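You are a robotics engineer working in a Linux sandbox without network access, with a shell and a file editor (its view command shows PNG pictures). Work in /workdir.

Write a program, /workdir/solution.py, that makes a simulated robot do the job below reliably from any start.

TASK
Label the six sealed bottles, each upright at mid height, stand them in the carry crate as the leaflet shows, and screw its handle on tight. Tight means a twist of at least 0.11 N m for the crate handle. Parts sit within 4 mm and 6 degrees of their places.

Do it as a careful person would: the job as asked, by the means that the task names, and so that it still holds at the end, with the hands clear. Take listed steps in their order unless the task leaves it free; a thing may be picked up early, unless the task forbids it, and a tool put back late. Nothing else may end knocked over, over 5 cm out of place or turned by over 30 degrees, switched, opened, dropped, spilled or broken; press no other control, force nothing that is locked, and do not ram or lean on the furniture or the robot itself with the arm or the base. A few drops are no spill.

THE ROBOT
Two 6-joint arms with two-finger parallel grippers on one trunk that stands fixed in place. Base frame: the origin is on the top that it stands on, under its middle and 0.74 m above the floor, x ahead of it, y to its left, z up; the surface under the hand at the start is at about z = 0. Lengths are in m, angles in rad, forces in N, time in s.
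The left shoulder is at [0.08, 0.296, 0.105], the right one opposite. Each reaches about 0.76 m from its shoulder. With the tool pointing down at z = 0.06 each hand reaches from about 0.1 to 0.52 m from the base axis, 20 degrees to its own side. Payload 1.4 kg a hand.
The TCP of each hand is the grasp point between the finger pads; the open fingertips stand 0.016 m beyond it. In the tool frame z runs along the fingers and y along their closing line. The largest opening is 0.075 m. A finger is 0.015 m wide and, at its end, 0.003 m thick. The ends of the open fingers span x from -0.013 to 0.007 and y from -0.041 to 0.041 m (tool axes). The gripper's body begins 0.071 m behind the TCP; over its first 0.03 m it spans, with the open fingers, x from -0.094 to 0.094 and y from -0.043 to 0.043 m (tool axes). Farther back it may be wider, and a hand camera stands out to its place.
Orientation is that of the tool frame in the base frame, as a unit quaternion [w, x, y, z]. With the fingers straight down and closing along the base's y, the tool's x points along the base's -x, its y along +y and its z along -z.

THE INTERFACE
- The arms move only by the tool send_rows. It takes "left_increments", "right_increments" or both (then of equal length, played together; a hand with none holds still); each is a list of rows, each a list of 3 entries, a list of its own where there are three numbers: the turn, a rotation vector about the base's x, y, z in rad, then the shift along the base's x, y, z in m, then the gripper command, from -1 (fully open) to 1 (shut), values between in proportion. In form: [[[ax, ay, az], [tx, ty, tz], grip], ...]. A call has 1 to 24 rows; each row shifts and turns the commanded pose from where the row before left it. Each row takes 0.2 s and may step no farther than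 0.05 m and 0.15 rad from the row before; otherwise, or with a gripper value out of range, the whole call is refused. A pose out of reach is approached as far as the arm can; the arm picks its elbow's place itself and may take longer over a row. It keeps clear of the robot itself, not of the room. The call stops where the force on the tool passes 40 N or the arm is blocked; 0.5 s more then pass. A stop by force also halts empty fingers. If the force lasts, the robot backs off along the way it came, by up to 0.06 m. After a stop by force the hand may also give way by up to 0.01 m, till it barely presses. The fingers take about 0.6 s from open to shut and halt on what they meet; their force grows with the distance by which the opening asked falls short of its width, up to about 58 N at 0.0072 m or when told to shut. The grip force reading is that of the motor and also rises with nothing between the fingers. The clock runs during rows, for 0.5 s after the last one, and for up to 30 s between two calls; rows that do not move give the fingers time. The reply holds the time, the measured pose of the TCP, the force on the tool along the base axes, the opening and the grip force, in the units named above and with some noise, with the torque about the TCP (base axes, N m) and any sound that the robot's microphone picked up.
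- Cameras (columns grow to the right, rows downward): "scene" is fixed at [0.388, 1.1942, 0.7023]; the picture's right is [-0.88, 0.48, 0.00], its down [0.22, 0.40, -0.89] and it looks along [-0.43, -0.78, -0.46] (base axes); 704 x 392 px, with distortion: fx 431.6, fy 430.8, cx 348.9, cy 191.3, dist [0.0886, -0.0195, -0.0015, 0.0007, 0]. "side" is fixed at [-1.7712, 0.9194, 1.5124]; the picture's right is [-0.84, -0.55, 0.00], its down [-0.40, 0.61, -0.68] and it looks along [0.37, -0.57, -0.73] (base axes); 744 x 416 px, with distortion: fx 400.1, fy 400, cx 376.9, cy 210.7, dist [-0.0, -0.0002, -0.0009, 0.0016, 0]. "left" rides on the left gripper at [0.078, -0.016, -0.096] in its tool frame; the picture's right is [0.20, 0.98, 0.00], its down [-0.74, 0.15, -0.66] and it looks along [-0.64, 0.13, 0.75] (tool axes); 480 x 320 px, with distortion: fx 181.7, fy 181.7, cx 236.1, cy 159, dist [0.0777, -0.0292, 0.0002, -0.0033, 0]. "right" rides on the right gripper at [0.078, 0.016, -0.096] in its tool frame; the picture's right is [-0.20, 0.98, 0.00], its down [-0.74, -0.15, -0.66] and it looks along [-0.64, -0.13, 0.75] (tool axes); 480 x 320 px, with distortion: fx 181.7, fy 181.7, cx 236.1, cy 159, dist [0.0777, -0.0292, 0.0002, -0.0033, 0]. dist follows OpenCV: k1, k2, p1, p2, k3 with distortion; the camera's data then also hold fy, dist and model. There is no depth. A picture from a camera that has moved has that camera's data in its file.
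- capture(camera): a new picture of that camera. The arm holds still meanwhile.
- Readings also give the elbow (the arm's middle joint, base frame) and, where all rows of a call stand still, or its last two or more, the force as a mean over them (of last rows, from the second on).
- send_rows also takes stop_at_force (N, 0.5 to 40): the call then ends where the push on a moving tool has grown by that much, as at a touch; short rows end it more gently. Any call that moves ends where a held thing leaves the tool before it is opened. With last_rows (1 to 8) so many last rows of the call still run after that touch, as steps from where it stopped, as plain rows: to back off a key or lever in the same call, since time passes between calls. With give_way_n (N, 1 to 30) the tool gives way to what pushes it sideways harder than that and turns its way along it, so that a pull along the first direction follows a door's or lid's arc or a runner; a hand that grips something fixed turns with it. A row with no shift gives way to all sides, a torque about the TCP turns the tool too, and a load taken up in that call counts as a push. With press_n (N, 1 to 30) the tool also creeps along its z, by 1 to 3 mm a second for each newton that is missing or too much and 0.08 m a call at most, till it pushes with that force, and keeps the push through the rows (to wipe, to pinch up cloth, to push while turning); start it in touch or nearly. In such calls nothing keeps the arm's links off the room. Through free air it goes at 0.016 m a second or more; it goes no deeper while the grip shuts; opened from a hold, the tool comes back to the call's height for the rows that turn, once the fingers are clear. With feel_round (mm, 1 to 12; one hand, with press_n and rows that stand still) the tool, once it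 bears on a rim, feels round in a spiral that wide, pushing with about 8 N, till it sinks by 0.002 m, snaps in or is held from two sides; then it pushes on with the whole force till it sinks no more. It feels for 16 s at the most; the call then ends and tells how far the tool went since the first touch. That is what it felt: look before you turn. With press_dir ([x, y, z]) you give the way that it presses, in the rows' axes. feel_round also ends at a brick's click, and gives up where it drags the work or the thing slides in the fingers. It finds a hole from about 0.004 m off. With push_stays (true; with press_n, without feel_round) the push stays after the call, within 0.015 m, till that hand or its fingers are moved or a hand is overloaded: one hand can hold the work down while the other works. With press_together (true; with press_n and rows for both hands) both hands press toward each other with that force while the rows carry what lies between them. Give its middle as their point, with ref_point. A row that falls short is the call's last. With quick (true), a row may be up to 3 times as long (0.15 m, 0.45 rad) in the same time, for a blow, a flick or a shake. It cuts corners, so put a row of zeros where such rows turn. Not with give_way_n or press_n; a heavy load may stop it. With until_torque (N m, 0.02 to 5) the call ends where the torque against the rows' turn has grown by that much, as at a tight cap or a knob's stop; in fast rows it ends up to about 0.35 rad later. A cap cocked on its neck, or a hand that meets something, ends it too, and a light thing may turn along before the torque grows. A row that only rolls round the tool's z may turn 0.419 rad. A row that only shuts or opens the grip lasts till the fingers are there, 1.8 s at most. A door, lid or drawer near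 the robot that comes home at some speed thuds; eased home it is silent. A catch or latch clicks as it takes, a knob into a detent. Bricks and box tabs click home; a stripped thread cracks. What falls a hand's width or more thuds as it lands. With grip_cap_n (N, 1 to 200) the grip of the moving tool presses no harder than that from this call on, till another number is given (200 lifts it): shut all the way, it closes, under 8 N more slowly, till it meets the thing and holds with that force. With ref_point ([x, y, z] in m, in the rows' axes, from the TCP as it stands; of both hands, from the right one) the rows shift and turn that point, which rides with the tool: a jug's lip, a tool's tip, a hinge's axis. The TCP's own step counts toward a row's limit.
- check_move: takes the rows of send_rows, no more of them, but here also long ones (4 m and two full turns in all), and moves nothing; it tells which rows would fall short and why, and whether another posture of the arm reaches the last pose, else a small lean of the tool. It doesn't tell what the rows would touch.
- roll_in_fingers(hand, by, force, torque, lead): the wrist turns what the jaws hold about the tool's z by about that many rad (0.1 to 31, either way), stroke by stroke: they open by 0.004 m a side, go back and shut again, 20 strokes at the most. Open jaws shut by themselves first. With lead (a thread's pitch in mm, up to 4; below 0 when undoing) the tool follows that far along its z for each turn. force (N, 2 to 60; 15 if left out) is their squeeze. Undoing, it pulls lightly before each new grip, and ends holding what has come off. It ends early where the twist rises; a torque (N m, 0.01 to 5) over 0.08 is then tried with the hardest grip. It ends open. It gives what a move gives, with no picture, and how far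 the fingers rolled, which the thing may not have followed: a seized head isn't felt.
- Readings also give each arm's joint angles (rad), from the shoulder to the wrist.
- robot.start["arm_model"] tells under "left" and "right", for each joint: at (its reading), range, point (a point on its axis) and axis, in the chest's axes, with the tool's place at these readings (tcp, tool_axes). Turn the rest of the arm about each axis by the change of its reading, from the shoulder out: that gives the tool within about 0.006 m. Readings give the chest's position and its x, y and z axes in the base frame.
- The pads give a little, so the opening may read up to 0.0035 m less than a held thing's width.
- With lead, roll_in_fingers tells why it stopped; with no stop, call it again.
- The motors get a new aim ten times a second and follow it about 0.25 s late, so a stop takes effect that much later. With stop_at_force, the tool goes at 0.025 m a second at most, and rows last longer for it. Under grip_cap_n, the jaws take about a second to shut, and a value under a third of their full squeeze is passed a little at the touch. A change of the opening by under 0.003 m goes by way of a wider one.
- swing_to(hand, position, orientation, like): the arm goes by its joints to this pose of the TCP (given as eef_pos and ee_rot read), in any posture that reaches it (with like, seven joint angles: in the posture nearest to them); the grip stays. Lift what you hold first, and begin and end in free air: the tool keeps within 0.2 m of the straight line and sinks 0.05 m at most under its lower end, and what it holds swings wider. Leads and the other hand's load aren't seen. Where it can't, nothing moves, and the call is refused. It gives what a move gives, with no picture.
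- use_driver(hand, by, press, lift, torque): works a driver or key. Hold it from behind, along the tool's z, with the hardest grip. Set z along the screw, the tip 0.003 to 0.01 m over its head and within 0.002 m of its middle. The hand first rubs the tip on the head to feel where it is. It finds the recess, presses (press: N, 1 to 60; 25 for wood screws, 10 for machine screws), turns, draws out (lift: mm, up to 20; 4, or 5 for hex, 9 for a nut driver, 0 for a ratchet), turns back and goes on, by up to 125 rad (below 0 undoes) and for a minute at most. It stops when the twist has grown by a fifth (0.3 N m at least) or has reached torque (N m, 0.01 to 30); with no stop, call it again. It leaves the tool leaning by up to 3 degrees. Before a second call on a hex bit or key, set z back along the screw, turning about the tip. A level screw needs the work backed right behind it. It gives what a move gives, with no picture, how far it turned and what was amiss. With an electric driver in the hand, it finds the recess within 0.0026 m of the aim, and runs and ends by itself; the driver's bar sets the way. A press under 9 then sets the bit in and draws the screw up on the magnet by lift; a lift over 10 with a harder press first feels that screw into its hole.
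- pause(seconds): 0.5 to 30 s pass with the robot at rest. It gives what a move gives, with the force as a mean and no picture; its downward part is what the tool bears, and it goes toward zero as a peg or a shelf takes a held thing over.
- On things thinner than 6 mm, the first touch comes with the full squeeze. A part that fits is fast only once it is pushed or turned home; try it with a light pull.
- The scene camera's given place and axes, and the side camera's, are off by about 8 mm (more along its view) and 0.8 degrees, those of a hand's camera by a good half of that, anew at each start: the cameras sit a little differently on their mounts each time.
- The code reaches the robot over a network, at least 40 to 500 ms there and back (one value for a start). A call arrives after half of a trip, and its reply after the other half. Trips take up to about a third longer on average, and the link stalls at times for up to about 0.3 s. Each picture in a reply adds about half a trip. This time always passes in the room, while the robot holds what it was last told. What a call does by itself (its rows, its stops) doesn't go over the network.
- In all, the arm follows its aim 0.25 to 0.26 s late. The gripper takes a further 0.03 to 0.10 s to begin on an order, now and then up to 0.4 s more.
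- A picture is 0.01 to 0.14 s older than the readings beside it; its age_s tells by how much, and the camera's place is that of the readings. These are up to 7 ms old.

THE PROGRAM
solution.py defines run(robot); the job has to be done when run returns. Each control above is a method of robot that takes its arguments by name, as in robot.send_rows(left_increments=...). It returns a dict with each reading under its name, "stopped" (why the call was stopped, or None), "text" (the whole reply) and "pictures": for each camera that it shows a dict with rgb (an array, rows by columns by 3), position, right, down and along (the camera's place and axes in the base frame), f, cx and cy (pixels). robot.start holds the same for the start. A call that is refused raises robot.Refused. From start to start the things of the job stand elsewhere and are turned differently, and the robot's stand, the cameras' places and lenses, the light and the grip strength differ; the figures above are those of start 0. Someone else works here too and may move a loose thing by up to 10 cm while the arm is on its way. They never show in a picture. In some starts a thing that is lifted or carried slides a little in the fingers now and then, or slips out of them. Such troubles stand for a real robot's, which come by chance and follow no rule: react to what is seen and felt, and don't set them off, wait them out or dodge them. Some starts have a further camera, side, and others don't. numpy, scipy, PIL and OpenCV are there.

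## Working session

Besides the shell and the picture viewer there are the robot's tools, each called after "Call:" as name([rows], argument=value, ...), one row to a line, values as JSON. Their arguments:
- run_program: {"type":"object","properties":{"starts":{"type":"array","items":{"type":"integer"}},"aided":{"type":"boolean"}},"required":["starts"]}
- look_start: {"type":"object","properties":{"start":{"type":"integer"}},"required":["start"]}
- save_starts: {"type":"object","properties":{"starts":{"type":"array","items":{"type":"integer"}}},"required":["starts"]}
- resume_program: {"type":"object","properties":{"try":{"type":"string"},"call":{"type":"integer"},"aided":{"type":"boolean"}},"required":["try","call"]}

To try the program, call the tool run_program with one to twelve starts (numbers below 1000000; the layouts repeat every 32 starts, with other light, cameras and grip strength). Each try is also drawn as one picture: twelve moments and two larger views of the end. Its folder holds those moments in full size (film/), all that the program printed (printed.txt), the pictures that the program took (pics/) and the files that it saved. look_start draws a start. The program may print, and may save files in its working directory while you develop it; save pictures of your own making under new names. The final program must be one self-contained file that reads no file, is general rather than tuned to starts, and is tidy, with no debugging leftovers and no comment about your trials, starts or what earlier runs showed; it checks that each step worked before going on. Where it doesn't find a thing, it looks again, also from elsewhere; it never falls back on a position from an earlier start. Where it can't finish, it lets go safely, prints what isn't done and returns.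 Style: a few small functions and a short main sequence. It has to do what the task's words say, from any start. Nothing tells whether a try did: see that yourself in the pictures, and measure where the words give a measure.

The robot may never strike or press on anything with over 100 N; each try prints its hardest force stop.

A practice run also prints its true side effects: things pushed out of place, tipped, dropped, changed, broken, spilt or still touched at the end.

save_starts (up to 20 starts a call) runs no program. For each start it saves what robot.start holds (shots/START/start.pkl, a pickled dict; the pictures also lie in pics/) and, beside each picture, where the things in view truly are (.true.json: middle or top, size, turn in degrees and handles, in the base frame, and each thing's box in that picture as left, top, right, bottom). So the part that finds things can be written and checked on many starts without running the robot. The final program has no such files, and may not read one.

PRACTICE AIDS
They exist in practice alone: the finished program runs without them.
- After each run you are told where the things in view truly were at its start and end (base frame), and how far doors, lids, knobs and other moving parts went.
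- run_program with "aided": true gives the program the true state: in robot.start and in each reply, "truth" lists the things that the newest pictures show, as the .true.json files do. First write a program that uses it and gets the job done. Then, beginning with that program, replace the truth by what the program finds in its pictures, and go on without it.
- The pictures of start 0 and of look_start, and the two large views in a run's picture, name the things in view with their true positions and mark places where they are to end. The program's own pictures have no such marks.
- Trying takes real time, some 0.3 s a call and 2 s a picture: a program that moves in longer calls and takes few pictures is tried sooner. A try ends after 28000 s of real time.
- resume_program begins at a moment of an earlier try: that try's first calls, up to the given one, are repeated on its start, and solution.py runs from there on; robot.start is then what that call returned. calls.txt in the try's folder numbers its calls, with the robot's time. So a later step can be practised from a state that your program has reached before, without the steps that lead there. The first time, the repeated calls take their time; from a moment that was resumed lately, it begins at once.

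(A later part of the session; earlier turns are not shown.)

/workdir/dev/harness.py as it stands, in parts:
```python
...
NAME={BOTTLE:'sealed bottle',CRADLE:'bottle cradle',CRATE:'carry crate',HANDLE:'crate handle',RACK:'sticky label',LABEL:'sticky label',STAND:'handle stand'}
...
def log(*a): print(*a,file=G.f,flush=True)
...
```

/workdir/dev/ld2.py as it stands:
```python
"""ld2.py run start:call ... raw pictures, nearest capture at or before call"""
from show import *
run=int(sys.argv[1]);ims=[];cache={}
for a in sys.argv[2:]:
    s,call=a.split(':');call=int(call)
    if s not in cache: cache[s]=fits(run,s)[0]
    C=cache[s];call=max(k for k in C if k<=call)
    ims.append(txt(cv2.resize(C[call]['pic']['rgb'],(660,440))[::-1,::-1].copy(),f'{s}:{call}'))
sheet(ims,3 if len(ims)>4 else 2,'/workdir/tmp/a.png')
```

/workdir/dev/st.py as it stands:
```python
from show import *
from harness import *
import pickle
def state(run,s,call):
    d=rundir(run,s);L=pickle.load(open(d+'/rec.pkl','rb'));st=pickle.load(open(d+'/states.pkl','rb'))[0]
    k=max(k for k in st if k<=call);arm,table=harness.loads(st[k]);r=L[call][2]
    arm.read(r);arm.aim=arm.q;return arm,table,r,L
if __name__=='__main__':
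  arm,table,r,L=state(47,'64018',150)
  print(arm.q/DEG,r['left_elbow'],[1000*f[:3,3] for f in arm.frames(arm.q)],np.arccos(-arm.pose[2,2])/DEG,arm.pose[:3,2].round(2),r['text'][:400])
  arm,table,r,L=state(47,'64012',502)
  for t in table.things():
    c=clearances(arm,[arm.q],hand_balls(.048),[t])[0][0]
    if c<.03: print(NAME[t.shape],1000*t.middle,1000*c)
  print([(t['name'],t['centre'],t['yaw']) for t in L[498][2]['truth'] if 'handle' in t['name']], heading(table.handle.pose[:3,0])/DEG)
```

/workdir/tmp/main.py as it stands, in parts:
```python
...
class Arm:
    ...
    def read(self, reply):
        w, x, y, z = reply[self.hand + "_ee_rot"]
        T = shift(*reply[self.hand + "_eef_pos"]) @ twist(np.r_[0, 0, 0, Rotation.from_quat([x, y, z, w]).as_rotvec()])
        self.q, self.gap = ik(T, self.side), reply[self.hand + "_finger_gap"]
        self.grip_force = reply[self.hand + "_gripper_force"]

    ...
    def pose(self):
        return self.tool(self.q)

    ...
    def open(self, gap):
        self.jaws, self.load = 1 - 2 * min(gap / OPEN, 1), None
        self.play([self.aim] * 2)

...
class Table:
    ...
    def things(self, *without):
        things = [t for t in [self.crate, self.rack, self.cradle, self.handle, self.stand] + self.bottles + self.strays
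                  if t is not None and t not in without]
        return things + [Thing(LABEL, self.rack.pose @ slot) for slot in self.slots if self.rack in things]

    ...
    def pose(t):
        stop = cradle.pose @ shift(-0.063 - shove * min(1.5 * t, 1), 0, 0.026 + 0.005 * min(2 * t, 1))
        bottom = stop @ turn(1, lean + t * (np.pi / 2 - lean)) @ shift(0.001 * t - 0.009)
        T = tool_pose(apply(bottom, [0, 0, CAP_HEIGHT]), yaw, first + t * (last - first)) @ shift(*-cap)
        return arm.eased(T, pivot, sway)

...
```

```bash
cd /workdir; grep -v "share\|views 19\|fit label views\|settle\|offsets" runs/047_start64003/log.txt | cut -c1-200 | awk '/^\[1[2-9][0-9] /{p=1} p' | head -48; cat src/d_search.py
```

```text
[123 t227] set_label r 0.21 az 26
   125 load [-0.4  0.1 -0.2] [-0.   0.4  0. ] err [-3.   2.5] z 108.0 tilt 1 yaw -179.7/-179.0
   125 fit bottle views 1 move [-1.9 -5.   0.4] rot [-0.   0.  -0.6] hits 0.51 err [-3.1  3.4] z 43.0 tilt 90 yaw -90.5/0.0
[132 t243] press_label r 0.21 az 25
   134 fit bottle views 1 move [-0.2  1.2  0.3] rot [ 0.1 -0.  -0.6] hits 0.48 err [-3.3  4.6] z 43.0 tilt 90 yaw 89.0/0.0
   140 fit bottle views 1 move [0.3 0.  0.6] rot [-0.1  0.   0.3] hits 0.51 err [-3.   4.6] z 43.0 tilt 90 yaw -90.7/0.0
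   140 label 77.4 true height 74.5 spin err 3.9 radial 21.0
   pressed [([0.252, 0.388, 0.064], 3, 180.0)]
[140 t259] raise_up
   142 fit bottle views 1 move [ 0.1 -2.4 -0.1] rot [-0.   0.   0.6] hits 0.48 err [-2.9  2.2] z 43.0 tilt 90 yaw 0.3/0.0
   146 gap 32.4 > 31.9
   148 load [-12.2   0.9   2.6] [-0.1 -7.7  0. ] err [-1.7  1.9] z 128.0 tilt 17 yaw 90.2/-25.0
[148 t276] stand_down r 0.21 az 24
   149 STOP stopped in row 7 (left hand): the held thing left the tool; the commanded pose is now the measured one 
   149 PRINT setback: stopped in row 7 (left hand): the held thing left the tool; the commanded pose is now the measured one
[149 t278] let_go
[152 t283] survey
   191 label None true height 39.5 spin err -114.3 radial 250.2
   slots 4 hints [[219, 292]] False
   LABELS [([227, 290, 4], 180, 125.0), ([268, 447, 40], 135, -179.0)]
[191 t327] inspect_hint
   193 read [220. 292.   0.] (array([225.3, 293.4,   5.3]), 180, -236) [([0.227, 0.29, 0.004], 180, 125.0), ([0.254, 0.242, 0.042], 0, -162.0)]
[193 t351] shift_label
[193 t351] pinch_label
   197 sink 0.028 0.0126
   205 gap 39.6 > 39.6
   pinched cover 2.4 over 0.3 room 10.7
[210 t400] inspect_hint
   212 read [88.3 72.1  0. ] (array([94.4, 76.6,  9.2]), 178, 46) [([0.099, 0.074, 0.004], 180, 47.0)]
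[212 t405] shift_label
[212 t405] pinch_label
   217 sink 0.028 0.0100
   223 gap 36.6 > 36.6
   pinched cover 5.7 over 2.5 room 14.0
[229 t454] inspect_hint
   232 read [115.3  74.1   0. ] (array([99.6, 87. ,  9.6]), 1, -123) [([0.106, 0.085, 0.004], 0, -121.0)]
[232 t464] shift_label
[232 t464] pinch_label
   237 sink 0.028 0.0077
   243 gap 39.5 > 39.5
   pinched cover 6.4 over 2.5 room 14.0
[247 t506] inspect_hint
   249 read [100.9  83.2   0. ] (array([101. ,  80.6,   7.6]), 3, -3) [([0.106, 0.081, 0.004], 0, -3.0)]
[249 t510] pick_up
   252 fit bottle views 1 move [-0.  -0.7 -0.6] rot [ 0.1 -0.2 -0. ] hits 0.56 err [4.9 3.4] z 79.0 tilt 0 yaw 0.0/-148.0
   257 gap 32.0 > 32.0
[257 t530] lay_in_cradle r 0.38 az 42
   260 load [5.1 0.1 0.8] [-0.   0.4  0. ] err [-1.1  3.9] z 124.0 tilt 38 yaw -138.3/82.0
# ------------------------------------------------------------------ search

HUES = ("white", "dark", "wood", "red", "amber", "green", "table")
CELL = 0.004
GRID = np.array([-0.2, -0.4]) + CELL * np.stack(np.meshgrid(np.arange(240), np.arange(340)), -1)
ABOVE = np.array([0, 1e-6, 5.0])
HALF_TURN, FULL_TURN = np.arange(0, 180, 5) * DEG, np.arange(0, 360, 6) * DEG


def hue_maps(image):
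    """Per pixel, how much it has of each of the HUES."""
    h, s, v = np.moveaxis(cv2.cvtColor(image, cv2.COLOR_RGB2HSV), -1, 0)
    table = (abs(h - 208) < 20) & (s > 0.14) & (v > 75)
    maps = [(s < 0.13) & (v > 115),
            np.clip((150 - v) / 85, 0, 1) * (s < 0.35) * ~table,
            (abs(h - 29) < 11) & (abs(s - 0.4) < 0.2) & (v > 70),
            (abs(h - 184) > 166) & (s > 0.42) & (v > 70),
            (0.6 * (abs(h - 46) < 22) * np.clip((s - 0.1) / 0.15, 0, 1) + 0.4 * (abs(h - 48) < 15) * (s > 0.42)) * (v > 55),
            (abs(h - 120) < 35) * np.clip((s - 0.12) / 0.16, 0, 1) * (v > 35),
            table]
    return {name: m.astype(np.float32) for name, m in zip(HUES, maps)}


def share(view, hue, points, others=()):
    """How much of what a view shows of some points has a hue."""
    seen = sample(view.hues[hue], view.project(points))[view.shows(points, others)]
    return seen.sum() / (len(seen) + 3)


def unhidden(view, things):
    """Mask of the pixels that show neither the gripper nor some things, flat bases aside."""
    mask = view.clear.copy()
    for thing in things:
        for hull in thing.shape.hulls:
            points = apply(view.back @ thing.pose, hull)
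            if points[:, 2].min() > 0.01:
                cv2.fillConvexPoly(mask, cv2.convexHull(view.pixels(points).round().astype(np.int32)), 0)
    return mask


class Overhead:
    """What the views agree on in level planes, as maps seen from above."""

    def __init__(self, views, things=()):
        self.views, self.masks, self.levels = views, [unhidden(view, things) for view in views], {}

    def level(self, z):
        """Mean over the views of each hue, and of the edges as doubled angles."""
        if z not in self.levels:
            total, count = 0, 0.7
            points = np.dstack([GRID + CELL / 2, np.full(GRID.shape[:2], z)])[::2, ::2]
            for view, mask in zip(self.views, self.masks):
                at = cv2.resize(view.project(points).astype(np.float32), None, fx=2, fy=2)
                flat, clear, *colours = (cv2.remap(image, at, None, cv2.INTER_LINEAR)
                                         for image in (view.smooth, mask, *view.hues.values()))
                edge = ((cv2.Sobel(flat, -1, 1, 0) + 1j * cv2.Sobel(flat, -1, 0, 1)) ** 2).mean(2)
                edge /= abs(edge) + 4000
                total, count = total + (clear > 0.9) * np.array(colours + [edge.real, edge.imag]), count + (clear > 0.9)
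            self.levels[z] = dict(zip(HUES + ("cos", "sin"), (total / count).astype(np.float32)))
        return self.levels[z]

    def spread(self, layer, z, points, weights=1.0):
        """Map of the weighted mean of a layer over points that are placed at each cell."""
        cells = (points[:, :2] / CELL).round().astype(int)
        half = abs(cells).max() + 1
        kernel = np.zeros((2 * half + 1,) * 2, np.float32)
        np.add.at(kernel, (cells[:, 1] + half, cells[:, 0] + half), weights / len(points))
        return cv2.filter2D(self.level(z)[layer], -1, kernel, borderType=cv2.BORDER_CONSTANT)

    def hue(self, name, z, x=(0, 0), y=(0, 0), yaw=0.0):
        """Map of how much of a rectangle has a hue."""
        return np.clip(self.spread(name, z, apply(turn(2, yaw), patch(x, y))), 0, 1)

    def filled(self, name, z, *rectangle):
        """The same, but the bare table showing there counts heavily against it."""
        return self.hue(name, z, *rectangle) * (1 - self.hue("table", z, *rectangle)) ** 3

    def outline(self, edges, z, yaw):
        """Map of how well a model's level edges near the height z fit."""
        edges = carried(turn(2, yaw), edges[(abs(edges[:, 2] - z) < 0.0075) & (abs(edges[:, 5]) < 0.7)])
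        doubled = -unit(edges[:, 3:5]).dot([1, 1j]) ** 2
        return np.maximum(self.spread("cos", z, edges, doubled.real) + self.spread("sin", z, edges, doubled.imag), 0)


def at_place(layer, pose):
    """The value of a map at a pose."""
    return sample(layer.astype(np.float32), (pose[:2, 3] - GRID[0, 0]) / CELL)


def peaks(top, score_at, yaws, count, near=None, far=0.67):
    """The best poses of a score map over all yaws: on the table, and no two close together."""
    maps = np.array([score_at(yaw) for yaw in yaws])
    best, found = maps.max(0) * np.minimum(top.hue("table", 0.006, (-100, 100), (-100, 100)), 0.15), []
    best *= np.linalg.norm(GRID - BASE, axis=2) < far
    if near is not None:
        best *= np.linalg.norm(GRID - near[:2], axis=2) < 0.16
    for _ in range(count):
        i, j = np.unravel_index(best.argmax(), best.shape)
        found.append(on_table(*GRID[i, j], yaws[maps[:, i, j].argmax()]))
        best[np.linalg.norm(GRID - GRID[i, j], axis=2) < 0.035] = -1
    return found


def crate_guesses(top, near=None):
    edges = CRATE.edges(ABOVE)
    return peaks(top, lambda yaw: top.outline(edges, 0.045, yaw) * (0.2 + top.hue("white", 0.03, (-80, 80), (-60, 60), yaw)),
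                 HALF_TURN, 2, near)


def rack_guesses(top, near=None):
    edges = RACK.edges(ABOVE)
    edges = edges[(abs(edges[:, 0]) > 0.055) | (abs(edges[:, 1]) > 0.085)]
    return peaks(top, lambda yaw: top.outline(edges, 0.006, yaw)
                 * (0.05 + top.hue("dark", 0.006, (-56, 56), (-84, 84), yaw))
                 * (1 - 0.6 * top.hue("table", 0.006, (-56, 56), (-84, 84), yaw))
                 * (1 - top.hue("white", 0.045, (-4, 4), (-72, 72), yaw)) ** 2
                 * np.prod([0.1 + top.hue("white", 0.045, x, (-72, 72), yaw) for x in ((-45, -21), (21, 45))], 0),
                 HALF_TURN, 3, near)


def cradle_guesses(top, near=None):
    edges = CRADLE.edges(ABOVE)
    return peaks(top, lambda yaw: (top.outline(edges, 0.006, yaw) + top.outline(edges, 0.03, yaw))
                 * top.hue("wood", 0.006, (-70, 70), (-32, 32), yaw), FULL_TURN, 2, near)


def handle_guesses(top, near=None):
    shaft = top.hue("red", 0.06) * top.hue("red", 0.09) * (0.2 + top.hue("wood", 0.03, (-8, 8), (-8, 8)))
    return peaks(top, lambda yaw: shaft * top.hue("red", 0.152, (-26, 26), (-4, 4), yaw), HALF_TURN, 2, near)


def stray_guesses(top, near):
    """Small white patches that lie low, the likelier the nearer to a place; the maps have to leave out what is known."""
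    score = top.hue("white", 0.01, (-12, 12), (-12, 12)) * (1 - top.spread("white", 0.01, ring(0.045, 0)[:, :3]))
    score *= np.interp(np.linalg.norm(GRID - near[:2], axis=2), [0.13, 0.25], [1, 0.55])
    return [pose[:3, 3] for pose in peaks(top, lambda _: score, [0.0], 4, far=0.6) if at_place(score, pose) > 0.42]


def standing_guesses(top, colour):
    body = sum(top.filled(colour, z, (-8, 8), (-8, 8)) for z in (0.03, 0.06, 0.09)) / 3
    return peaks(top, lambda _: body * (0.1 + top.filled("dark", 0.148, (-8, 8), (-8, 8))), [0.0], 12)


def lying_at(spot, yaw):
    """The pose of a bottle that lies with its middle over a spot and its cap toward yaw."""
    return on_table(*spot[:2], yaw) @ shift(-0.0785, 0, 0.026) @ turn(1, np.pi / 2)


def lying_guesses(top, colour):
    found = peaks(top, lambda yaw: top.filled(colour, 0.03, (-68, 28), (-16, 16), yaw)
                  * top.filled("dark", 0.03, (60, 76), (-8, 8), yaw), FULL_TURN[::2], 4, far=0.55)
    return [lying_at(pose[:3, 3], heading(pose[:3, 0])) for pose in found]


def bottle_evidence(views, masks, colour, poses):
    """For each pose, how well a bottle there accounts for the colours in the masks, from -1 to 1.

    A cap's top may shine, so its side that faces the camera is looked at as well.
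    """
    body = MM * np.array([[[0, y, z] for z in range(15, 106, 15) for y in (-17, 0, 17)]])
    cap = MM * np.array([[[x, y, z] for y in (-11, 0, 11)] for x, z in ((12, 145), (0, 150))])
    total, count, up = np.zeros((2, len(poses))), np.full((2, len(poses)), 0.7), poses[:, :3, 2]
    for view, mask in zip(views, masks):
        aside = np.cross(up, unit(view.eye - poses[:, :3, 3] - 0.06 * up))
        axes = np.stack([np.cross(unit(aside), up), unit(aside), up], 1)
        for k, (points, hue, weight) in enumerate([(body, colour, (aside ** 2).sum(1)), (cap, "dark", 1.0)]):
            at = view.project(poses[:, None, None, :3, 3] + points @ axes[:, None])
            free = sample(mask, at).min(1)
            fit = (1.5 * sample(view.hues[hue], at) - 0.5 - 1.5 * sample(view.hues["table"], at)).max(1)
            total[k] += weight * (free * fit).mean(1)
            count[k] += weight * free.mean(1)
    return (total / count).min(0) * 0.3 + [0.4, 0.3] @ (total / count)


def best_nearby(views, masks, bottle):
    """The bottle moved to where the colours speak for it most, and how much they do."""
    lying = not bottle.upright
    moves = (np.array(list(np.ndindex(5, 5, 3 if lying else 1))) - [2, 2, lying]) * [0.004, 0.004, 0.08]
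    poses = np.array([about(bottle.middle, on_table(*m)) @ bottle.pose for m in moves])
    scores = bottle_evidence(views, masks, bottle.colour, poses) - 0.1 * lying
    return scores.max(), Thing(BOTTLE, poses[scores.argmax()], bottle.colour)


def find_bottles(top, known, likely):
    """Bottles besides the known ones, up to three of a colour, standing, lying or at one of some likely poses.

    Each one found explains its pixels away. Where the colours leave a doubt, the edges decide.
    """
    found = list(known)
    options = [Thing(BOTTLE, pose, colour) for colour in ("amber", "green")
               for pose in standing_guesses(top, colour) + lying_guesses(top, colour) + likely]
    while True:
        masks = [unhidden(view, found) for view in top.views]
        options = [b for b in options if sum(f.colour == b.colour for f in found) < 3
                   and all(f.distance(apply(b.pose, np.outer(np.arange(0.02, 0.15, 0.01), [0, 0, 1]))).min() > 0.01 for f in found)]
        rated = sorted((best_nearby(top.views, masks, b) for b in options), key=lambda pair: -pair[0])
        if not rated or rated[0][0] < 0.15:
            return found[len(known):]
        rivals = [pair for pair in rated[:4] if pair[0] > max(0.15, rated[0][0] - 0.25)] if rated[0][0] < 0.5 else []
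        found.append(max(rivals, key=lambda pair: pair[0] + fit_thing(top.views, pair[1], found)[1], default=rated[0])[1])
        options = [b for score, b in rated if score > -0.4]
```

```bash
cd /workdir; cat src/b_shapes.py src/c_vision.py
```

```text
# ------------------------------------------------------------------ shapes

def patch(x, y):
    """Points that fill a level rectangle given by its spans in mm."""
    return MM * np.array([[u, v, 0] for u in np.arange(x[0], x[1] + 1, 4) for v in np.arange(y[0], y[1] + 1, 4)])


def stroke(a, b, spacing=0.005):
    """Points along an edge, each followed by the edge's direction."""
    a, b = np.array(a, float), np.array(b, float)
    n = max(2, int(np.linalg.norm(b - a) / spacing))
    return np.c_[a + np.outer((np.arange(n) + 0.5) / n, b - a), np.tile(unit(b - a), (n, 1))]


def ring(radius, z, n=32):
    a = np.arange(n) * 2 * np.pi / n
    return np.c_[radius * np.cos(a), radius * np.sin(a), z + 0 * a, -np.sin(a), np.cos(a), 0 * a]


def carried(T, edges):
    return np.c_[apply(T, edges[:, :3]), edges[:, 3:] @ T[:3, :3].T]


class Solid:
    """A box, or a cylinder round the z axis, given by its spans in mm."""

    def __init__(self, x, y, z, is_round=False):
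        self.low, self.high = np.sort([x, y, z]).T * MM
        self.is_round = is_round
        corners = [np.where(c, self.high, self.low) for c in np.ndindex(2, 2, 2)]
        self.box = np.vstack([stroke(a, b) for a, b in combinations(corners, 2)
                              if (a != b).sum() == 1 and np.linalg.norm(a - b) > 0.005])

    def edges(self, eye):
        if not self.is_round:
            return self.box
        r, (z0, z1) = self.high[0], (self.low[2], self.high[2])
        spread = np.arccos(min(1, r / np.hypot(*eye[:2])))
        flanks = [r * np.array([np.cos(a), np.sin(a)]) for a in heading(eye) + np.array([spread, -spread])]
        return np.vstack([ring(r, z0), ring(r, z1)] + [stroke([*f, z0], [*f, z1], 0.004) for f in flanks])

    def hull(self):
        """Points round the solid, a little outside it."""
        low, high = self.low - MM, self.high + MM
        if self.is_round:
            return np.vstack([ring(high[0], z)[:, :3] for z in (low[2], high[2])])
        return np.array([np.where(corner, high, low) for corner in np.ndindex(2, 2, 2)])

    def core(self):
        """Points well inside the outline, from wherever it is seen."""
        steps = np.array(list(np.ndindex(5, 5, 5))) / 2 - 1
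        return (self.high + self.low) / 2 + steps * (self.high - self.low) * (0.25 if self.is_round else 0.45)

    def hides(self, points, eye, grow):
        d = eye - points + 1e-9
        a, b = (self.low - grow - points) / d, (self.high + grow - points) / d
        near, far = np.minimum(a, b).max(1), np.maximum(a, b).min(1)
        if self.is_round:
            p, d = points[:, :2], d[:, :2]
            t = -(p * d).sum(1) / (d * d).sum(1)
            inside = (self.high[0] + grow) ** 2 - ((p + t[:, None] * d) ** 2).sum(1)
            half = np.sqrt(np.maximum(inside, 0) / (d * d).sum(1))
            near, far = np.maximum(near, t - half), np.minimum(far, t + half)
        return np.minimum(far, 1) > np.maximum(near, 0)

    def distance(self, points):
        out = abs(points - (self.low + self.high) / 2) - (self.high - self.low) / 2
        if self.is_round:
            out = np.stack([np.hypot(points[..., 0], points[..., 1]) - self.high[0], out[..., 2]], -1)
        return np.linalg.norm(np.maximum(out, 0), axis=-1) + np.minimum(out.max(-1), 0)


def cylinder(radius, z):
    return Solid((-radius, radius), (-radius, radius), z, True)


def slab(x, y, z):
    return Solid((-x, x), (-y, y), z)


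class Shape:
    """What a thing looks like (solids and further edges; none at the height soft) and the room it takes."""

    def __init__(self, solids, bulk=None, lines=(), soft=None):
        self.solids, self.bulk, self.lines, self.soft = solids, bulk or solids, list(lines), soft
        self.hulls = [s.hull() for s in self.bulk if not 0 < s.high[2] < 0.013]
        self.middle = (np.min([s.low for s in self.bulk], 0) + np.max([s.high for s in self.bulk], 0)) / 2

    def edges(self, eye):
        edges = np.vstack([s.edges(eye) for s in self.solids] + self.lines)
        hidden = [s.hides(edges[:, :3], eye, -0.0001) for s in self.solids]
        return edges[~np.any(hidden + [edges[:, 2] == self.soft], 0)]


class Thing:
    def __init__(self, shape, pose, colour=None):
        self.shape, self.pose, self.colour = shape, pose, colour
        self.labelled = self.spin_known = self.confirmed = False

    @property
    def middle(self):
        return apply(self.pose, self.shape.middle)

    @property
    def upright(self):
        return self.pose[2, 2] > 0.7

    @property
    def place(self):
        return self.pose[:3, 3]

    def point(self, x=0.0, y=0.0, z=0.0):
        return apply(self.pose, [x, y, z])

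    def distance(self, points):
        local = apply(inv(self.pose), points)
        return np.min([s.distance(local) for s in self.shape.bulk], 0)

    def hides(self, points, eye):
        back = inv(self.pose)
        return np.any([s.hides(apply(back, points), apply(back, eye), 0.002) for s in self.shape.bulk], 0)


def label_edges():
    """A label is a shell round the y axis with the bottle's radius; its crown is the origin."""
    a = np.linspace(-0.76, 0.76, 12)
    arc = np.c_[0.0252 * np.sin(a), 0 * a, 0.0252 * (np.cos(a) - 1), np.cos(a), 0 * a, -np.sin(a)]
    half = np.vstack([carried(shift(y=-0.02), arc), stroke([0.0185, -0.02, -0.008], [0.0185, 0.02, -0.008], 0.003)])
    return np.vstack([half, carried(turn(2, np.pi), half)])


def vee_edges(x):
    return np.vstack([stroke([u, 0, 0.0067], [u, y, 0.0285]) for u in (x - 0.006, x + 0.006) for y in (-0.029, 0.029)])


SIGNS = (1, -1)
CAP_HEIGHT, FILLED, LABEL_HEIGHT, BAR = 0.149, 0.112, 0.076, 0.147
SLOTS = [shift(x, y, 0.046) for x in (-0.033, 0.033) for y in (-0.055, 0, 0.055)]
RAIL_PLACES = [shift(x, y, 0.046) for x in (-0.033, 0.033) for y in np.arange(-0.074, 0.075, 0.002)]
CELLS = [on_table(x, 0.035 * s, s * np.pi / 2) @ shift(z=0.003) for s in SIGNS for x in (-0.056, 0, 0.056)]
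BOTTLE = Shape([cylinder(23.6, (2, 115)), cylinder(16.35, (137.4, 156.8))], [cylinder(25, (0, 128)), cylinder(17, (128, 157))],
               soft=115 * MM)
BOTTLE.hulls = [np.vstack([ring(r * MM, z * MM)[:, :3] for r, z in rings])
                for rings in ([(26, 0), (26, 120), (16, 135)], [(18, 135), (18, 158)])]
CLOSE_EDGES = np.vstack([stroke([0.0237, -0.009, 0.025], [0.0237, 0.009, 0.025], 0.0013),
                         ring(0.01635, 0.1374, 90), ring(0.01635, 0.1568, 90)])
LABEL = Shape([], [slab(19, 20, (-8, 0))], [label_edges()])
RAILS = [Solid((29 * s, 37 * s), (-81.5, 81.5), (8, 44.5)) for s in SIGNS]
RACK = Shape([slab(60, 88.5, (0, 8))] + RAILS, [slab(60, 88.5, (0, 12))] + RAILS)
CRADLE = Shape([slab(75, 36, (0, 6)), Solid((-74, -66), (-20, 20), (6, 35))]
               + [Solid((x - 6, x + 6), (29 * s, 33.6 * s), (6, 28.5)) for x in (-50.7, 35) for s in SIGNS],
               [slab(75, 36, (0, 6)), Solid((-74, -44), (-34, 34), (6, 35)), Solid((29, 41), (-34, 34), (6, 30))],
               [vee_edges(-0.0507), vee_edges(0.035)])
CRATE = Shape([slab(85, 64, (0, 3)), slab(83, 8, (3, 45)), cylinder(4, (45, 62))]
              + [Solid((82.5 * s, 86.3 * s), (-65.7, 65.7), (3, 45)) for s in SIGNS]
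              + [Solid((-86.3, 86.3), (62 * s, 65.7 * s), (3, 45)) for s in SIGNS]
              + [Solid((27 * s, 29 * s), (-62, 62), (3, 45)) for s in SIGNS],
              [slab(86.3, 65.7, (0, 45)), cylinder(4, (45, 62))])
HANDLE = Shape([slab(29, 7.5, (138, 156)), cylinder(6.5, (0, 138))])
STAND = Shape([cylinder(30, (0, 9)), cylinder(18, (9, 40))])
# ------------------------------------------------------------------ camera

def camera_pose(right, down, along, position):
    U, _, V = np.linalg.svd(np.array([right, down, along], float).T)
    T = shift(*position)
    T[:3, :3] = U @ V
    return T


MOUNT = camera_pose([0.2025, 0.9793, 0], [-0.7385, 0.1527, -0.6567], [-0.6431, 0.1331, 0.7542],
                    [0.078, -0.0162, -0.0966])
FINGER = np.array([[7.5, 22.3, -50], [7.1, 6.6, -11], [6.9, 2.2, 15],
                   [-6.8, 0, 15.8], [-19.6, 0, 0], [-45.1, 0, -37]]) * MM


def gripper_outline(gap):
    """Edges of the gripper against the background, in tool axes."""
    def part(a, b):
        return stroke(0.9 * a + 0.1 * b, 0.9 * b + 0.1 * a, 0.0025)
    near, far = (FINGER + [0, gap / 2, 0]) * [1, -1, 1], FINGER + [0, gap / 2, 0]
    edges = [part(np.array([0.6, -4, -68.8]) * MM, np.array([0.6, -26, -68.8]) * MM),
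             part(far[0] + [-0.0006, 0, -0.018], far[0] + [-0.0006, 0, -0.005])]
    for a in (0, 1, 3, 4):
        edges += [part(far[a], far[a + 1]), part(near[a + 1], near[a])]
    return np.vstack(edges)


def gripper_parts(gap):
    """Corner points of convex pieces that together cover the gripper."""
    levels = [(-7, 7.5, 2.5, 16), (-28, 7.5, 7, -11), (-55, 8, 23, -50), (-85, 16, 25, -58), (-85, 16, 25, -90)]
    cuts = [np.array([[x, y + gap / 2 / MM, z] for x in (back, front) for y in (0, width)]) * MM
            for back, front, width, z in levels]
    parts = [np.vstack(pair) * [1, s, 1] for pair in zip(cuts, cuts[1:]) for s in SIGNS]
    return parts + [np.array([[x, y, z] for x in (-40, 16) for y in (-45, 45) for z in (-60, -105)]) * MM]


def sample(image, pixels):
    """Image values at an array of pixel positions."""
    flat = pixels.reshape(-1, 2).astype(np.float32)
    padded = np.vstack([flat, np.zeros((-len(flat) % 256 + 256, 2), np.float32)]).reshape(-1, 256, 2)
    values = cv2.remap(image, padded, None, cv2.INTER_LINEAR, borderMode=cv2.BORDER_REPLICATE)
    return values.reshape(-1, *image.shape[2:])[:len(flat)].reshape(pixels.shape[:-1] + image.shape[2:])


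class View:
    """A picture of the hand camera and where it was taken from."""

    def __init__(self, picture, gap, gain=1.0):
        self.rgb, self.gap = np.asarray(picture["rgb"]), gap
        self.balance(gain)
        self.focal = np.array([picture["f"], picture.get("fy", picture["f"])])
        self.centre = np.array([picture["cx"], picture["cy"]])
        self.dist = np.array(picture.get("dist", np.zeros(5)), float)
        self.q = ik(camera_pose(*(picture[k] for k in ("right", "down", "along", "position"))) @ inv(MOUNT))
        self.place(fk(self.q), MOUNT)

    def balance(self, gain):
        self.smooth = cv2.GaussianBlur((self.rgb * gain).astype(np.float32), (0, 0), 0.6)
        self.hues = hue_maps(self.smooth)

    def place(self, tool, mount):
        """Put the camera where the calibration says and mask out the gripper."""
        self.tool, self.pose = tool, tool @ mount
        self.eye, self.back = self.pose[:3, 3], inv(self.pose)
        mask = np.zeros(self.rgb.shape[:2], np.uint8)
        for part in gripper_parts(self.gap):
            cv2.fillConvexPoly(mask, cv2.convexHull(self.pixels(apply(inv(mount), part)).round().astype(np.int32)), 1)
        mask[[0, -1]] = mask[:, [0, -1]] = 1
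        self.clear = 1 - cv2.dilate(mask, np.ones((5, 5))).astype(np.float32)

    def pixels(self, points):
        """Pixels of points given in the camera's axes."""
        xy = points[..., :2] / np.maximum(points[..., 2:], 1e-4)
        xy = xy / np.maximum(1, np.linalg.norm(xy, axis=-1, keepdims=True) / 1.8)
        k1, k2, p1, p2, k3 = self.dist
        r2 = (xy ** 2).sum(-1, keepdims=True)
        skew = 2 * xy.prod(-1, keepdims=True) * [p1, p2] + (r2 + 2 * xy ** 2) * [p2, p1]
        return (xy * (1 + r2 * (k1 + r2 * (k2 + r2 * k3))) + skew) * self.focal + self.centre

    def project(self, points):
        return self.pixels(apply(self.back, points))

    def rays(self, pixels):
        """Directions of pixels in the camera's axes."""
        K = np.vstack([np.c_[np.diag(self.focal), self.centre], [0, 0, 1]])
        xy = cv2.undistortPoints(np.array(pixels, float).reshape(-1, 1, 2), K, self.dist)[:, 0]
        return unit(np.c_[xy, np.ones(len(xy))])

    def shows(self, points, others=()):
        seen = sample(self.clear, self.project(points)) > 0.9
        for other in others:
            seen &= ~other.hides(points, self.eye)
        return seen

    def normals(self, edges):
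        at = self.project(edges[:, :3])
        along = unit(self.project(edges[:, :3] + 1e-4 * edges[:, 3:]) - at)
        return at, along[:, ::-1] * [-1, 1]

    def match(self, edges, span, image=None, least=6.0):
        """The strongest picture edge within span pixels of each model point: place, normal, found."""
        at, normal = self.normals(edges)
        s = np.arange(-span - 1, span + 1.01, 0.5)
        across = at[:, None] + s[:, None] * normal[:, None]
        along = (normal[:, ::-1] * [1, -1])[:, None]
        values = sum(sample(self.smooth if image is None else image, across + k * along) for k in (-1, 0, 1)) / 3
        rise, s = values[:, 2:] - values[:, :-2], s[1:-1]
        strength = np.linalg.norm(rise, axis=2) if rise.ndim == 3 else rise
        k = np.clip(np.argmax(strength * (1 - 0.5 * (s / span) ** 2), 1), 1, len(s) - 2)
        a, b, c = (strength[np.arange(len(k)), k + j] for j in (-1, 0, 1))
        offset = s[k] + 0.5 * np.clip((a - c) / (2 * (a - 2 * b + c) - 1e-9), -1, 1)
        return at + offset[:, None] * normal, normal, (b > least) & (b >= a) & (b >= c)


# ------------------------------------------------------------- calibration

JOINT_SPREAD = np.array([0.3, 0.3, 1.5, 1.5, 1.5, 2]) * DEG
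TABLE_COLOUR = np.array([122, 144, 162])


def white_balance(views):
    """Find the gains that give the table's top its own colour, and put them on the views."""
    gain = TABLE_COLOUR / np.median(np.vstack([view.rgb[view.hues["table"] * view.clear > 0] for view in views]), 0)
    for view in views:
        view.balance(gain)
    return gain


def find_mount(views):
    """Where the camera really sits, from the gripper's outline in the median picture."""
    view = views[0]
    median = np.median([v.smooth.mean(2) for v in views], 0).astype(np.float32)
    outline = gripper_outline(view.gap)
    world = carried(view.pose @ inv(MOUNT), outline)
    normal = view.normals(world)[1]
    moves = (np.array(list(np.ndindex(21, 21, 21))) - 10) * 0.0016
    at = view.pixels(apply(inv(MOUNT), outline[:, :3] - moves[:, None]))
    contrast = np.log((sample(median, at + 2 * normal) + 10) / (sample(median, at - 2 * normal) + 10))
    x = np.r_[moves[np.clip(contrast, -0.5, 0.5).mean(1).argmax()], 0, 0, 0]

    def mount(x):
        return shift(*(MOUNT[:3, 3] + x[:3])) @ twist(np.r_[0, 0, 0, x[3:]]) @ shift(*-MOUNT[:3, 3]) @ MOUNT

    for span in (5, 3, 2, 2):
        at, normal, ok = view.match(carried(view.pose @ inv(mount(x)), outline), span, median, 3)
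        x, _ = least_squares(lambda x: ((view.pixels(apply(inv(mount(x)), outline[:, :3])) - at) * normal).sum(1)[ok],
                             x, 0 * x, [0.008] * 3 + [0.01] * 3, span * 0.3)
    return mount(x)


def features(view):
    """Rays, descriptors and blueness of a view's features, with extra ones on the faint table top."""
    mask = cv2.erode(view.clear.astype(np.uint8), np.ones((9, 9)))
    colour = cv2.GaussianBlur(view.smooth, (0, 0), 1.5)
    blue = (colour[..., 2] > 1.12 * colour[..., 0]) & (colour[..., 2] > 60) & (colour[..., 2] < 235)
    blue = cv2.erode(blue.astype(np.uint8), np.ones((7, 7))) & mask
    grey = cv2.cvtColor(view.rgb, cv2.COLOR_RGB2GRAY)
    points = cv2.SIFT_create(contrastThreshold=0.02).detect(grey, mask - blue)
    points += cv2.SIFT_create(contrastThreshold=0.003).detect(grey, blue)
    points, codes = cv2.SIFT_create().compute(grey, points)
    if len(points) < 3:
        return None
    at = np.array([p.pt for p in points])
    return view.rays(at), codes, sample(blue, at)


def feature_matches(views):
    """Rows of (view, other view, ray, other ray, on the table) for features that two views share."""
    found, rows = [features(view) for view in views], []
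    for i, j in combinations(range(len(views)), 2):
        if found[i] and found[j] and views[i].pose[:3, 2] @ views[j].pose[:3, 2] > 0:
            (rays, codes, blue), (rays2, codes2, blue2) = found[i], found[j]
            rows += [[i, j, *rays[a.queryIdx], *rays2[a.trainIdx], blue[a.queryIdx] & blue2[a.trainIdx]]
                     for a, b in cv2.BFMatcher().knnMatch(codes, codes2, k=2) if a.distance < 0.75 * b.distance]
    return np.array(rows)[::len(rows) // 3000 + 1]


def calibrate(views):
    """Find the camera's mount and the errors of the joint readings; place the views."""
    mount = find_mount(views)
    for view in views:
        view.place(view.tool, mount)
    rows, q = feature_matches(views), np.array([v.q for v in views])

    def tools(x):
        return base_error(x[:6]) @ fk(q + x[:6] + x[6:].reshape(-1, 6))

    def misses(x):
        first, second = (tools(x) @ mount)[rows[:, :2].T.astype(int)]
        a = np.einsum("nij,nj->ni", first[:, :3, :3], rows[:, 2:5])
        b = np.einsum("nij,nj->ni", second[:, :3, :3], rows[:, 5:8])
        base = second[:, :3, 3] - first[:, :3, 3]
        ta, tb = np.cross(base, a), np.cross(base, b)
        skew = (a * tb).sum(1) / np.sqrt((ta ** 2 + tb ** 2).sum(1) + 1e-12)
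        landed = unit(a * (first[:, 2, 3] / np.maximum(-a[:, 2], 0.05))[:, None] - base)
        slide = ((landed - b) * unit(np.cross(tb, b))).sum(1)
        return views[0].focal[0] * np.r_[skew, slide[rows[:, 8] > 0]]

    x = np.zeros(6 + q.size)
    for scale in (6, 4, 2.5, 1.5, 0.8, 0.5):
        x, _ = least_squares(misses, x, 0 * x, np.r_[JOINT_SPREAD, np.full(q.size, 0.003)], scale)
    for view, tool in zip(views, tools(x)):
        view.place(tool, mount)
    return x[:6], mount


# ---------------------------------------------------------------- edge fit

def model_edges(view, parts, pose, others):
    """The edges of parts, given as (shape, place in the model), that a view shows; in the model's axes."""
    placed, shown = [Thing(shape, pose @ T) for shape, T in parts], []
    for thing, (shape, T) in zip(placed, parts):
        edges = carried(T, shape.edges(apply(inv(thing.pose), view.eye)))
        shown.append(edges[view.shows(apply(pose, edges[:, :3]), [*others, *(t for t in placed if t is not thing)])])
    return np.vstack(shown)


def fit_edges(views, parts, pose_of, x, sigma, spans, others=()):
    """Move a model onto the pictures' edges; pose_of turns the unknowns x into its pose.

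    Gives that pose and the share of the edges in view that are there.
    """
    hits = 0.0
    for span in spans:
        pose = pose_of(x)
        shown = [(view, model_edges(view, parts, pose, others)) for view in views]
        found = [(view, edges[:, :3], *view.match(carried(pose, edges), span)) for view, edges in shown if len(edges)]
        if not found:
            break
        ok = np.concatenate([f[-1] for f in found])

        def misses(x):
            T = pose_of(x)
            return np.concatenate([((v.project(apply(T, p)) - at) * n).sum(1) for v, p, at, n, _ in found])[ok]

        x, r = least_squares(misses, x, 0 * x, sigma, max(0.4, span * 0.2))
        hits = (abs(r) < 0.8).sum() / (len(ok) + 10)
    return pose_of(x), hits


def edge_support(view, parts, poses, others, pardon):
    """For each of some similar poses, how strong the picture's edges are along those of a model.

    Edges out of view count against a pose, less the share to pardon.
    """
    middle = poses[len(poses) // 2]
    edges = model_edges(view, parts, middle, others)
    if not len(edges):
        return np.zeros(len(poses))
    edges = edges[::len(edges) // 150 + 1]
    at = view.project(edges[:, :3] @ np.swapaxes(poses[:, :3, :3], 1, 2) + poses[:, None, :3, 3])
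    normal = view.normals(carried(middle, edges))[1]
    rise = np.linalg.norm(sample(view.smooth, at + 1.5 * normal) - sample(view.smooth, at - 1.5 * normal), axis=2)
    seen = sample(view.clear, at)
    return (seen * rise / (rise + 30)).mean(1) / (1 - pardon + pardon * seen.mean(1))


def lattice(*spans):
    """All combinations of values, each given as (first, last, step)."""
    return np.array(list(product(*(np.arange(a, b + step / 2, step) for a, b, step in spans))))
```

```bash
cd /workdir/dev; cat > /tmp/q4.py <<'E'
from st import *
arm,table,r,L=state(47,'64003',193)
print([(NAME[t.shape][-6:],(1000*t.middle).round().tolist(),t.pose[:3,2].round(2).tolist(),t.labelled) for t in table.things() if t.shape in (BOTTLE,CRADLE)])
for k in (150,191,258,260,270,280,300):
    print(k,[(t['name'][-6:],[round(1000*c) for c in t['centre']],t['tilt'],t['yaw']) for t in L[k][2].get('truth') or [] if np.hypot(t['centre'][0]-.25,t['centre'][1]-.42)<.12])
print([t for t in L[191][2]['truth'] if t['tilt'] and t['tilt']>20 and 'bottle' in t['name']])
E
PYTHONPATH=$PYTHONPATH:. python /tmp/q4.py 2>&1 | tail -40; python ld2.py 47 64003:148 64003:162 64003:170 64003:172 64003:184 64003:260
```

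```text
Traceback (most recent call last):
  File "/tmp/q4.py", line 2, in <module>
    arm,table,r,L=state(47,'64003',193)
                  ~~~~~^^^^^^^^^^^^^^^^
  File "/workdir/dev/st.py", line 7, in state
    arm.read(r);arm.aim=arm.q;return arm,table,r,L
    ~~~~~~~~^^^
  File "/workdir/tmp/main.py", line 957, in read
    w, x, y, z = reply[self.hand + "_ee_rot"]
                 ~~~~~^^^^^^^^^^^^^^^^^^^^^^^
KeyError: 'left_ee_rot'
```

View /workdir/tmp/a.png

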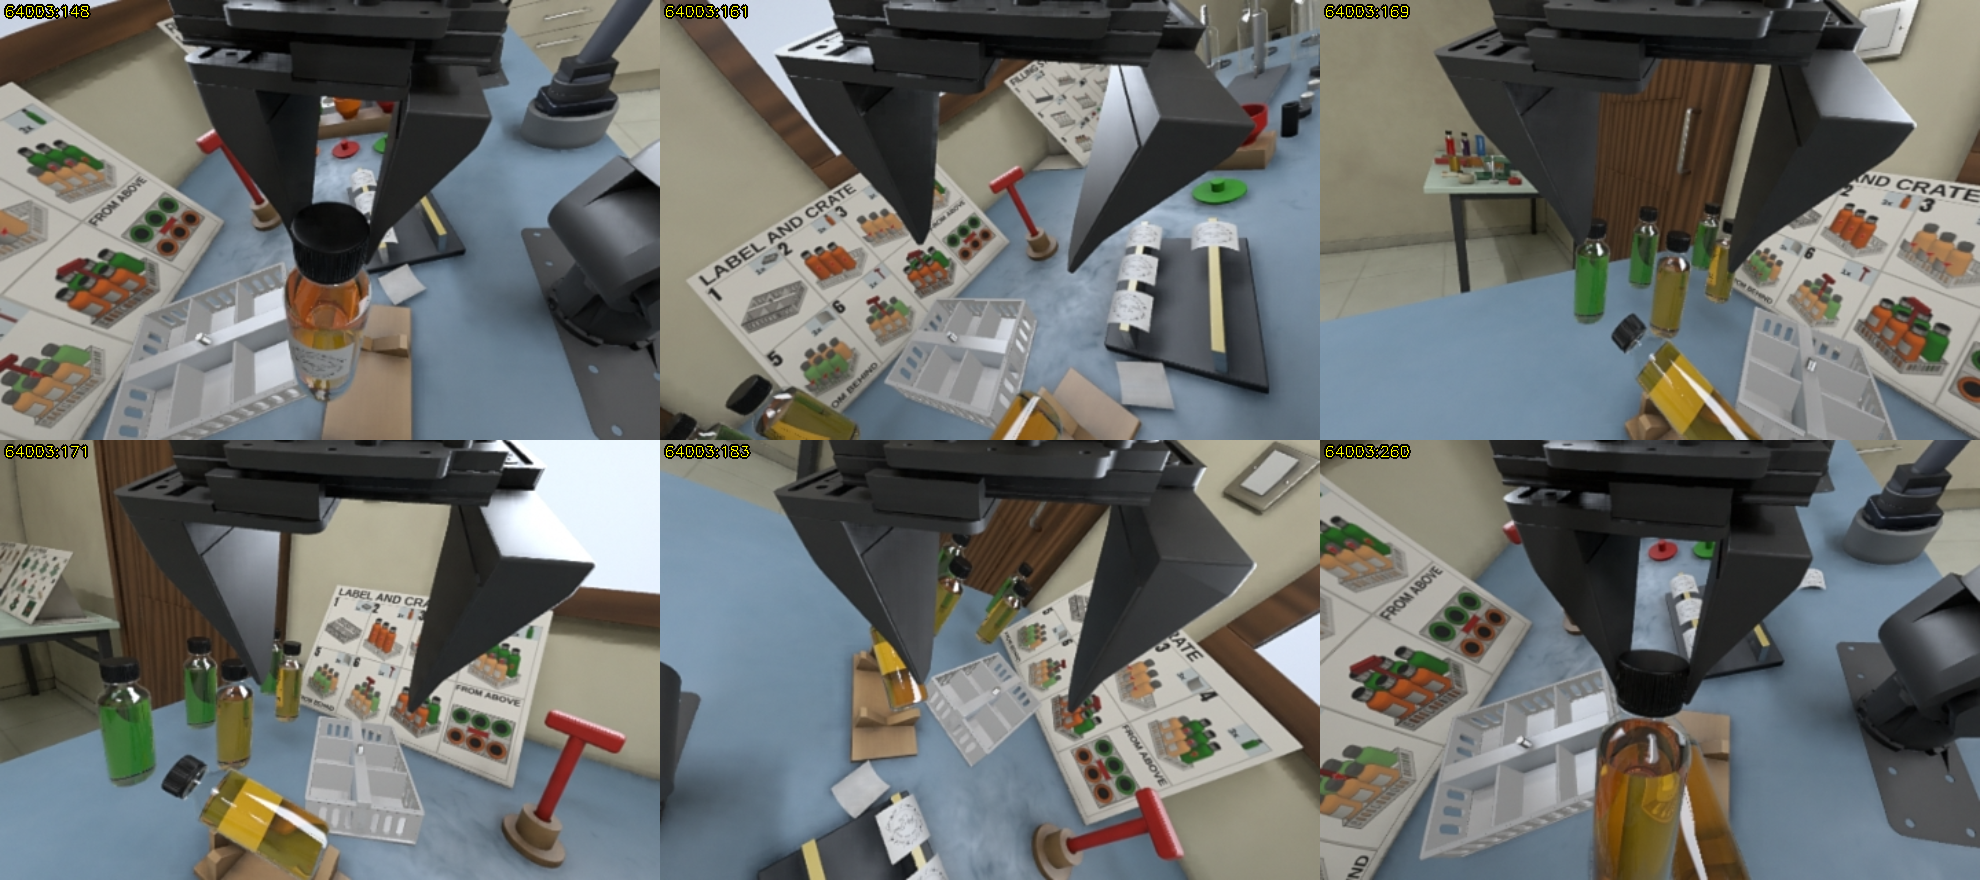

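```bash
cd /workdir/dev; cat > /tmp/q5.py <<'E'
import glob,re,numpy as np
np.set_printoptions(precision=1,suppress=True,linewidth=200)
for d in sorted(glob.glob('/workdir/runs/04[2-7]_*')):
    try: T=open(d+'/log.txt').read().split('\n')
    except: continue
    out=[];ev=[]
    for i,l in enumerate(T):
        if '] raise_up' in l:
            for m in T[i+1:i+12]:
                if m.startswith('['): break
                g=re.search(r'(\d+) load \[(.*?)\] \[(.*?)\]',m)
                if g:
                    a=np.array(g[2].split(),float);r=np.array(g[3].split(),float)
                    out.append('%.0f/%.0f'%(a[0]-149*np.sin(np.radians(r[1])),a[2]))
        if 'left the tool' in l and 'STOP' in l:
            k=next(j for j in range(i,0,-1) if T[j].startswith('['));ev.append(T[k].split('] ')[1].split()[0]+':'+l.split()[0]+'r'+l.split('row ')[1].split()[0])
    print(d[14:],*out,'|',*ev)
E
python /tmp/q5.py; sed -i 's/r=L\[call\]\[2\]/r=next(L[j][2] for j in range(call,0,-1) if "left_ee_rot" in L[j][2])/' st.py; PYTHONPATH=$PYTHONPATH:. python /tmp/q4.py 2>&1 | tail -40
```

```text
042_start500000 |
042_start500005 |
042_start500006 |
042_start500009 |
042_start500023 |
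042_start500049 |
043_start400032 |
043_start400055 7/-5 7/-5 7/-6 3/-9 |
043_start400063 6/-1 9/1 6/-3 6/-3 6/-3 5/-5 3/1 |
043_start700040 4/-2 -3/9 4/2 5/-2 6/-2 5/-5 |
043_start800047 6/-1 5/-4 3/4 5/-4 2/2 6/-1 | tighten:731r10
043_start900051 6/6 4/1 6/6 | raise_up:104r10 set_label:312r15
044_start400055 |
045_start400005 5/-2 3/2 4/-5 4/-4 | set_label:69r3 set_label:304r15 stand_down:419r20
045_start400006 5/-3 4/-3 3/-2 4/-5 4/0 -5/-10 |
045_start400007 4/-3 3/-5 4/4 4/2 4/2 3/-5 |
045_start400029 5/2 5/-3 4/-3 -3/0 2/-9 5/-0 |
045_start400030 8/3 6/1 6/-1 5/3 5/-3 5/-6 5/-2 | lay_in_cradle:187r1 put_in_crate:617r8
045_start700009 6/-2 7/4 6/2 3/-6 6/-3 4/-12 |
046_start32003 |
046_start32010 |
046_start32011 |
046_start32012 |
046_start32018 |
046_start32021 |
047_start64003 8/3 | stand_down:149r7
047_start64010 6/2 7/3 |
047_start64011 6/-0 8/-1 7/-5 7/0 | set_label:371r2
047_start64012 6/5 7/-1 | lay_in_cradle:223r7
047_start64018 |
047_start64021 6/-1 |
[('cradle', [254.0, 398.0, 18.0], [0.0, 0.0, 1.0], False), ('bottle', [255.0, 642.0, 78.0], [0.0, 0.0, 1.0], False), ('bottle', [491.0, 576.0, 78.0], [0.0, 0.0, 1.0], False), ('bottle', [342.0, 558.0, 78.0], [0.0, 0.0, 1.0], False), ('bottle', [380.0, 681.0, 78.0], [0.0, 0.0, 1.0], False), ('bottle', [557.0, 679.0, 78.0], [0.0, 0.0, 1.0], False), ('bottle', [251.0, 845.0, 78.0], [0.0, 0.0, 1.0], True)]
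150 [('bottle', [255, 441, 56], 70, -20.0), (' label', [268, 447, 40], 135, -179.0), ('cradle', [253, 393, 18], 0, -91.0)]
191 [('bottle', [255, 441, 56], 70, -20.0), (' label', [268, 447, 40], 135, -179.0)]
258 [('bottle', [240, 436, 54], 72, -89.0), ('bottle', [272, 421, 135], 37, 92.0), (' label', [258, 443, 45], 111, 168.0), ('cradle', [253, 393, 18], 0, -90.0)]
260 [('bottle', [240, 435, 54], 72, -90.0), ('bottle', [272, 423, 124], 38, 82.0), (' label', [258, 443, 46], 110, 167.0), ('cradle', [253, 393, 18], 0, -90.0)]
270 [('bottle', [238, 436, 54], 72, -116.0), ('bottle', [296, 341, 52], 118, -9.0), (' label', [258, 442, 49], 101, 145.0)]
280 [('bottle', [238, 436, 54], 72, -116.0), ('bottle', [296, 341, 52], 118, -9.0), (' label', [258, 442, 49], 101, 145.0)]
300 [('bottle', [238, 436, 54], 72, -117.0), (' label', [254, 373, 54], 24, -165.0), ('bottle', [296, 341, 52], 118, -9.0), (' label', [258, 442, 49], 101, 144.0), ('cradle', [252, 393, 18], 0, -90.0)]
[{'name': 'sealed bottle', 'centre': [0.255, 0.441, 0.056], 'size': [0.05, 0.05, 0.157], 'yaw': -20.0, 'tilt': 70, 'foot_top_z': [-0.001, 0.113]}]
```

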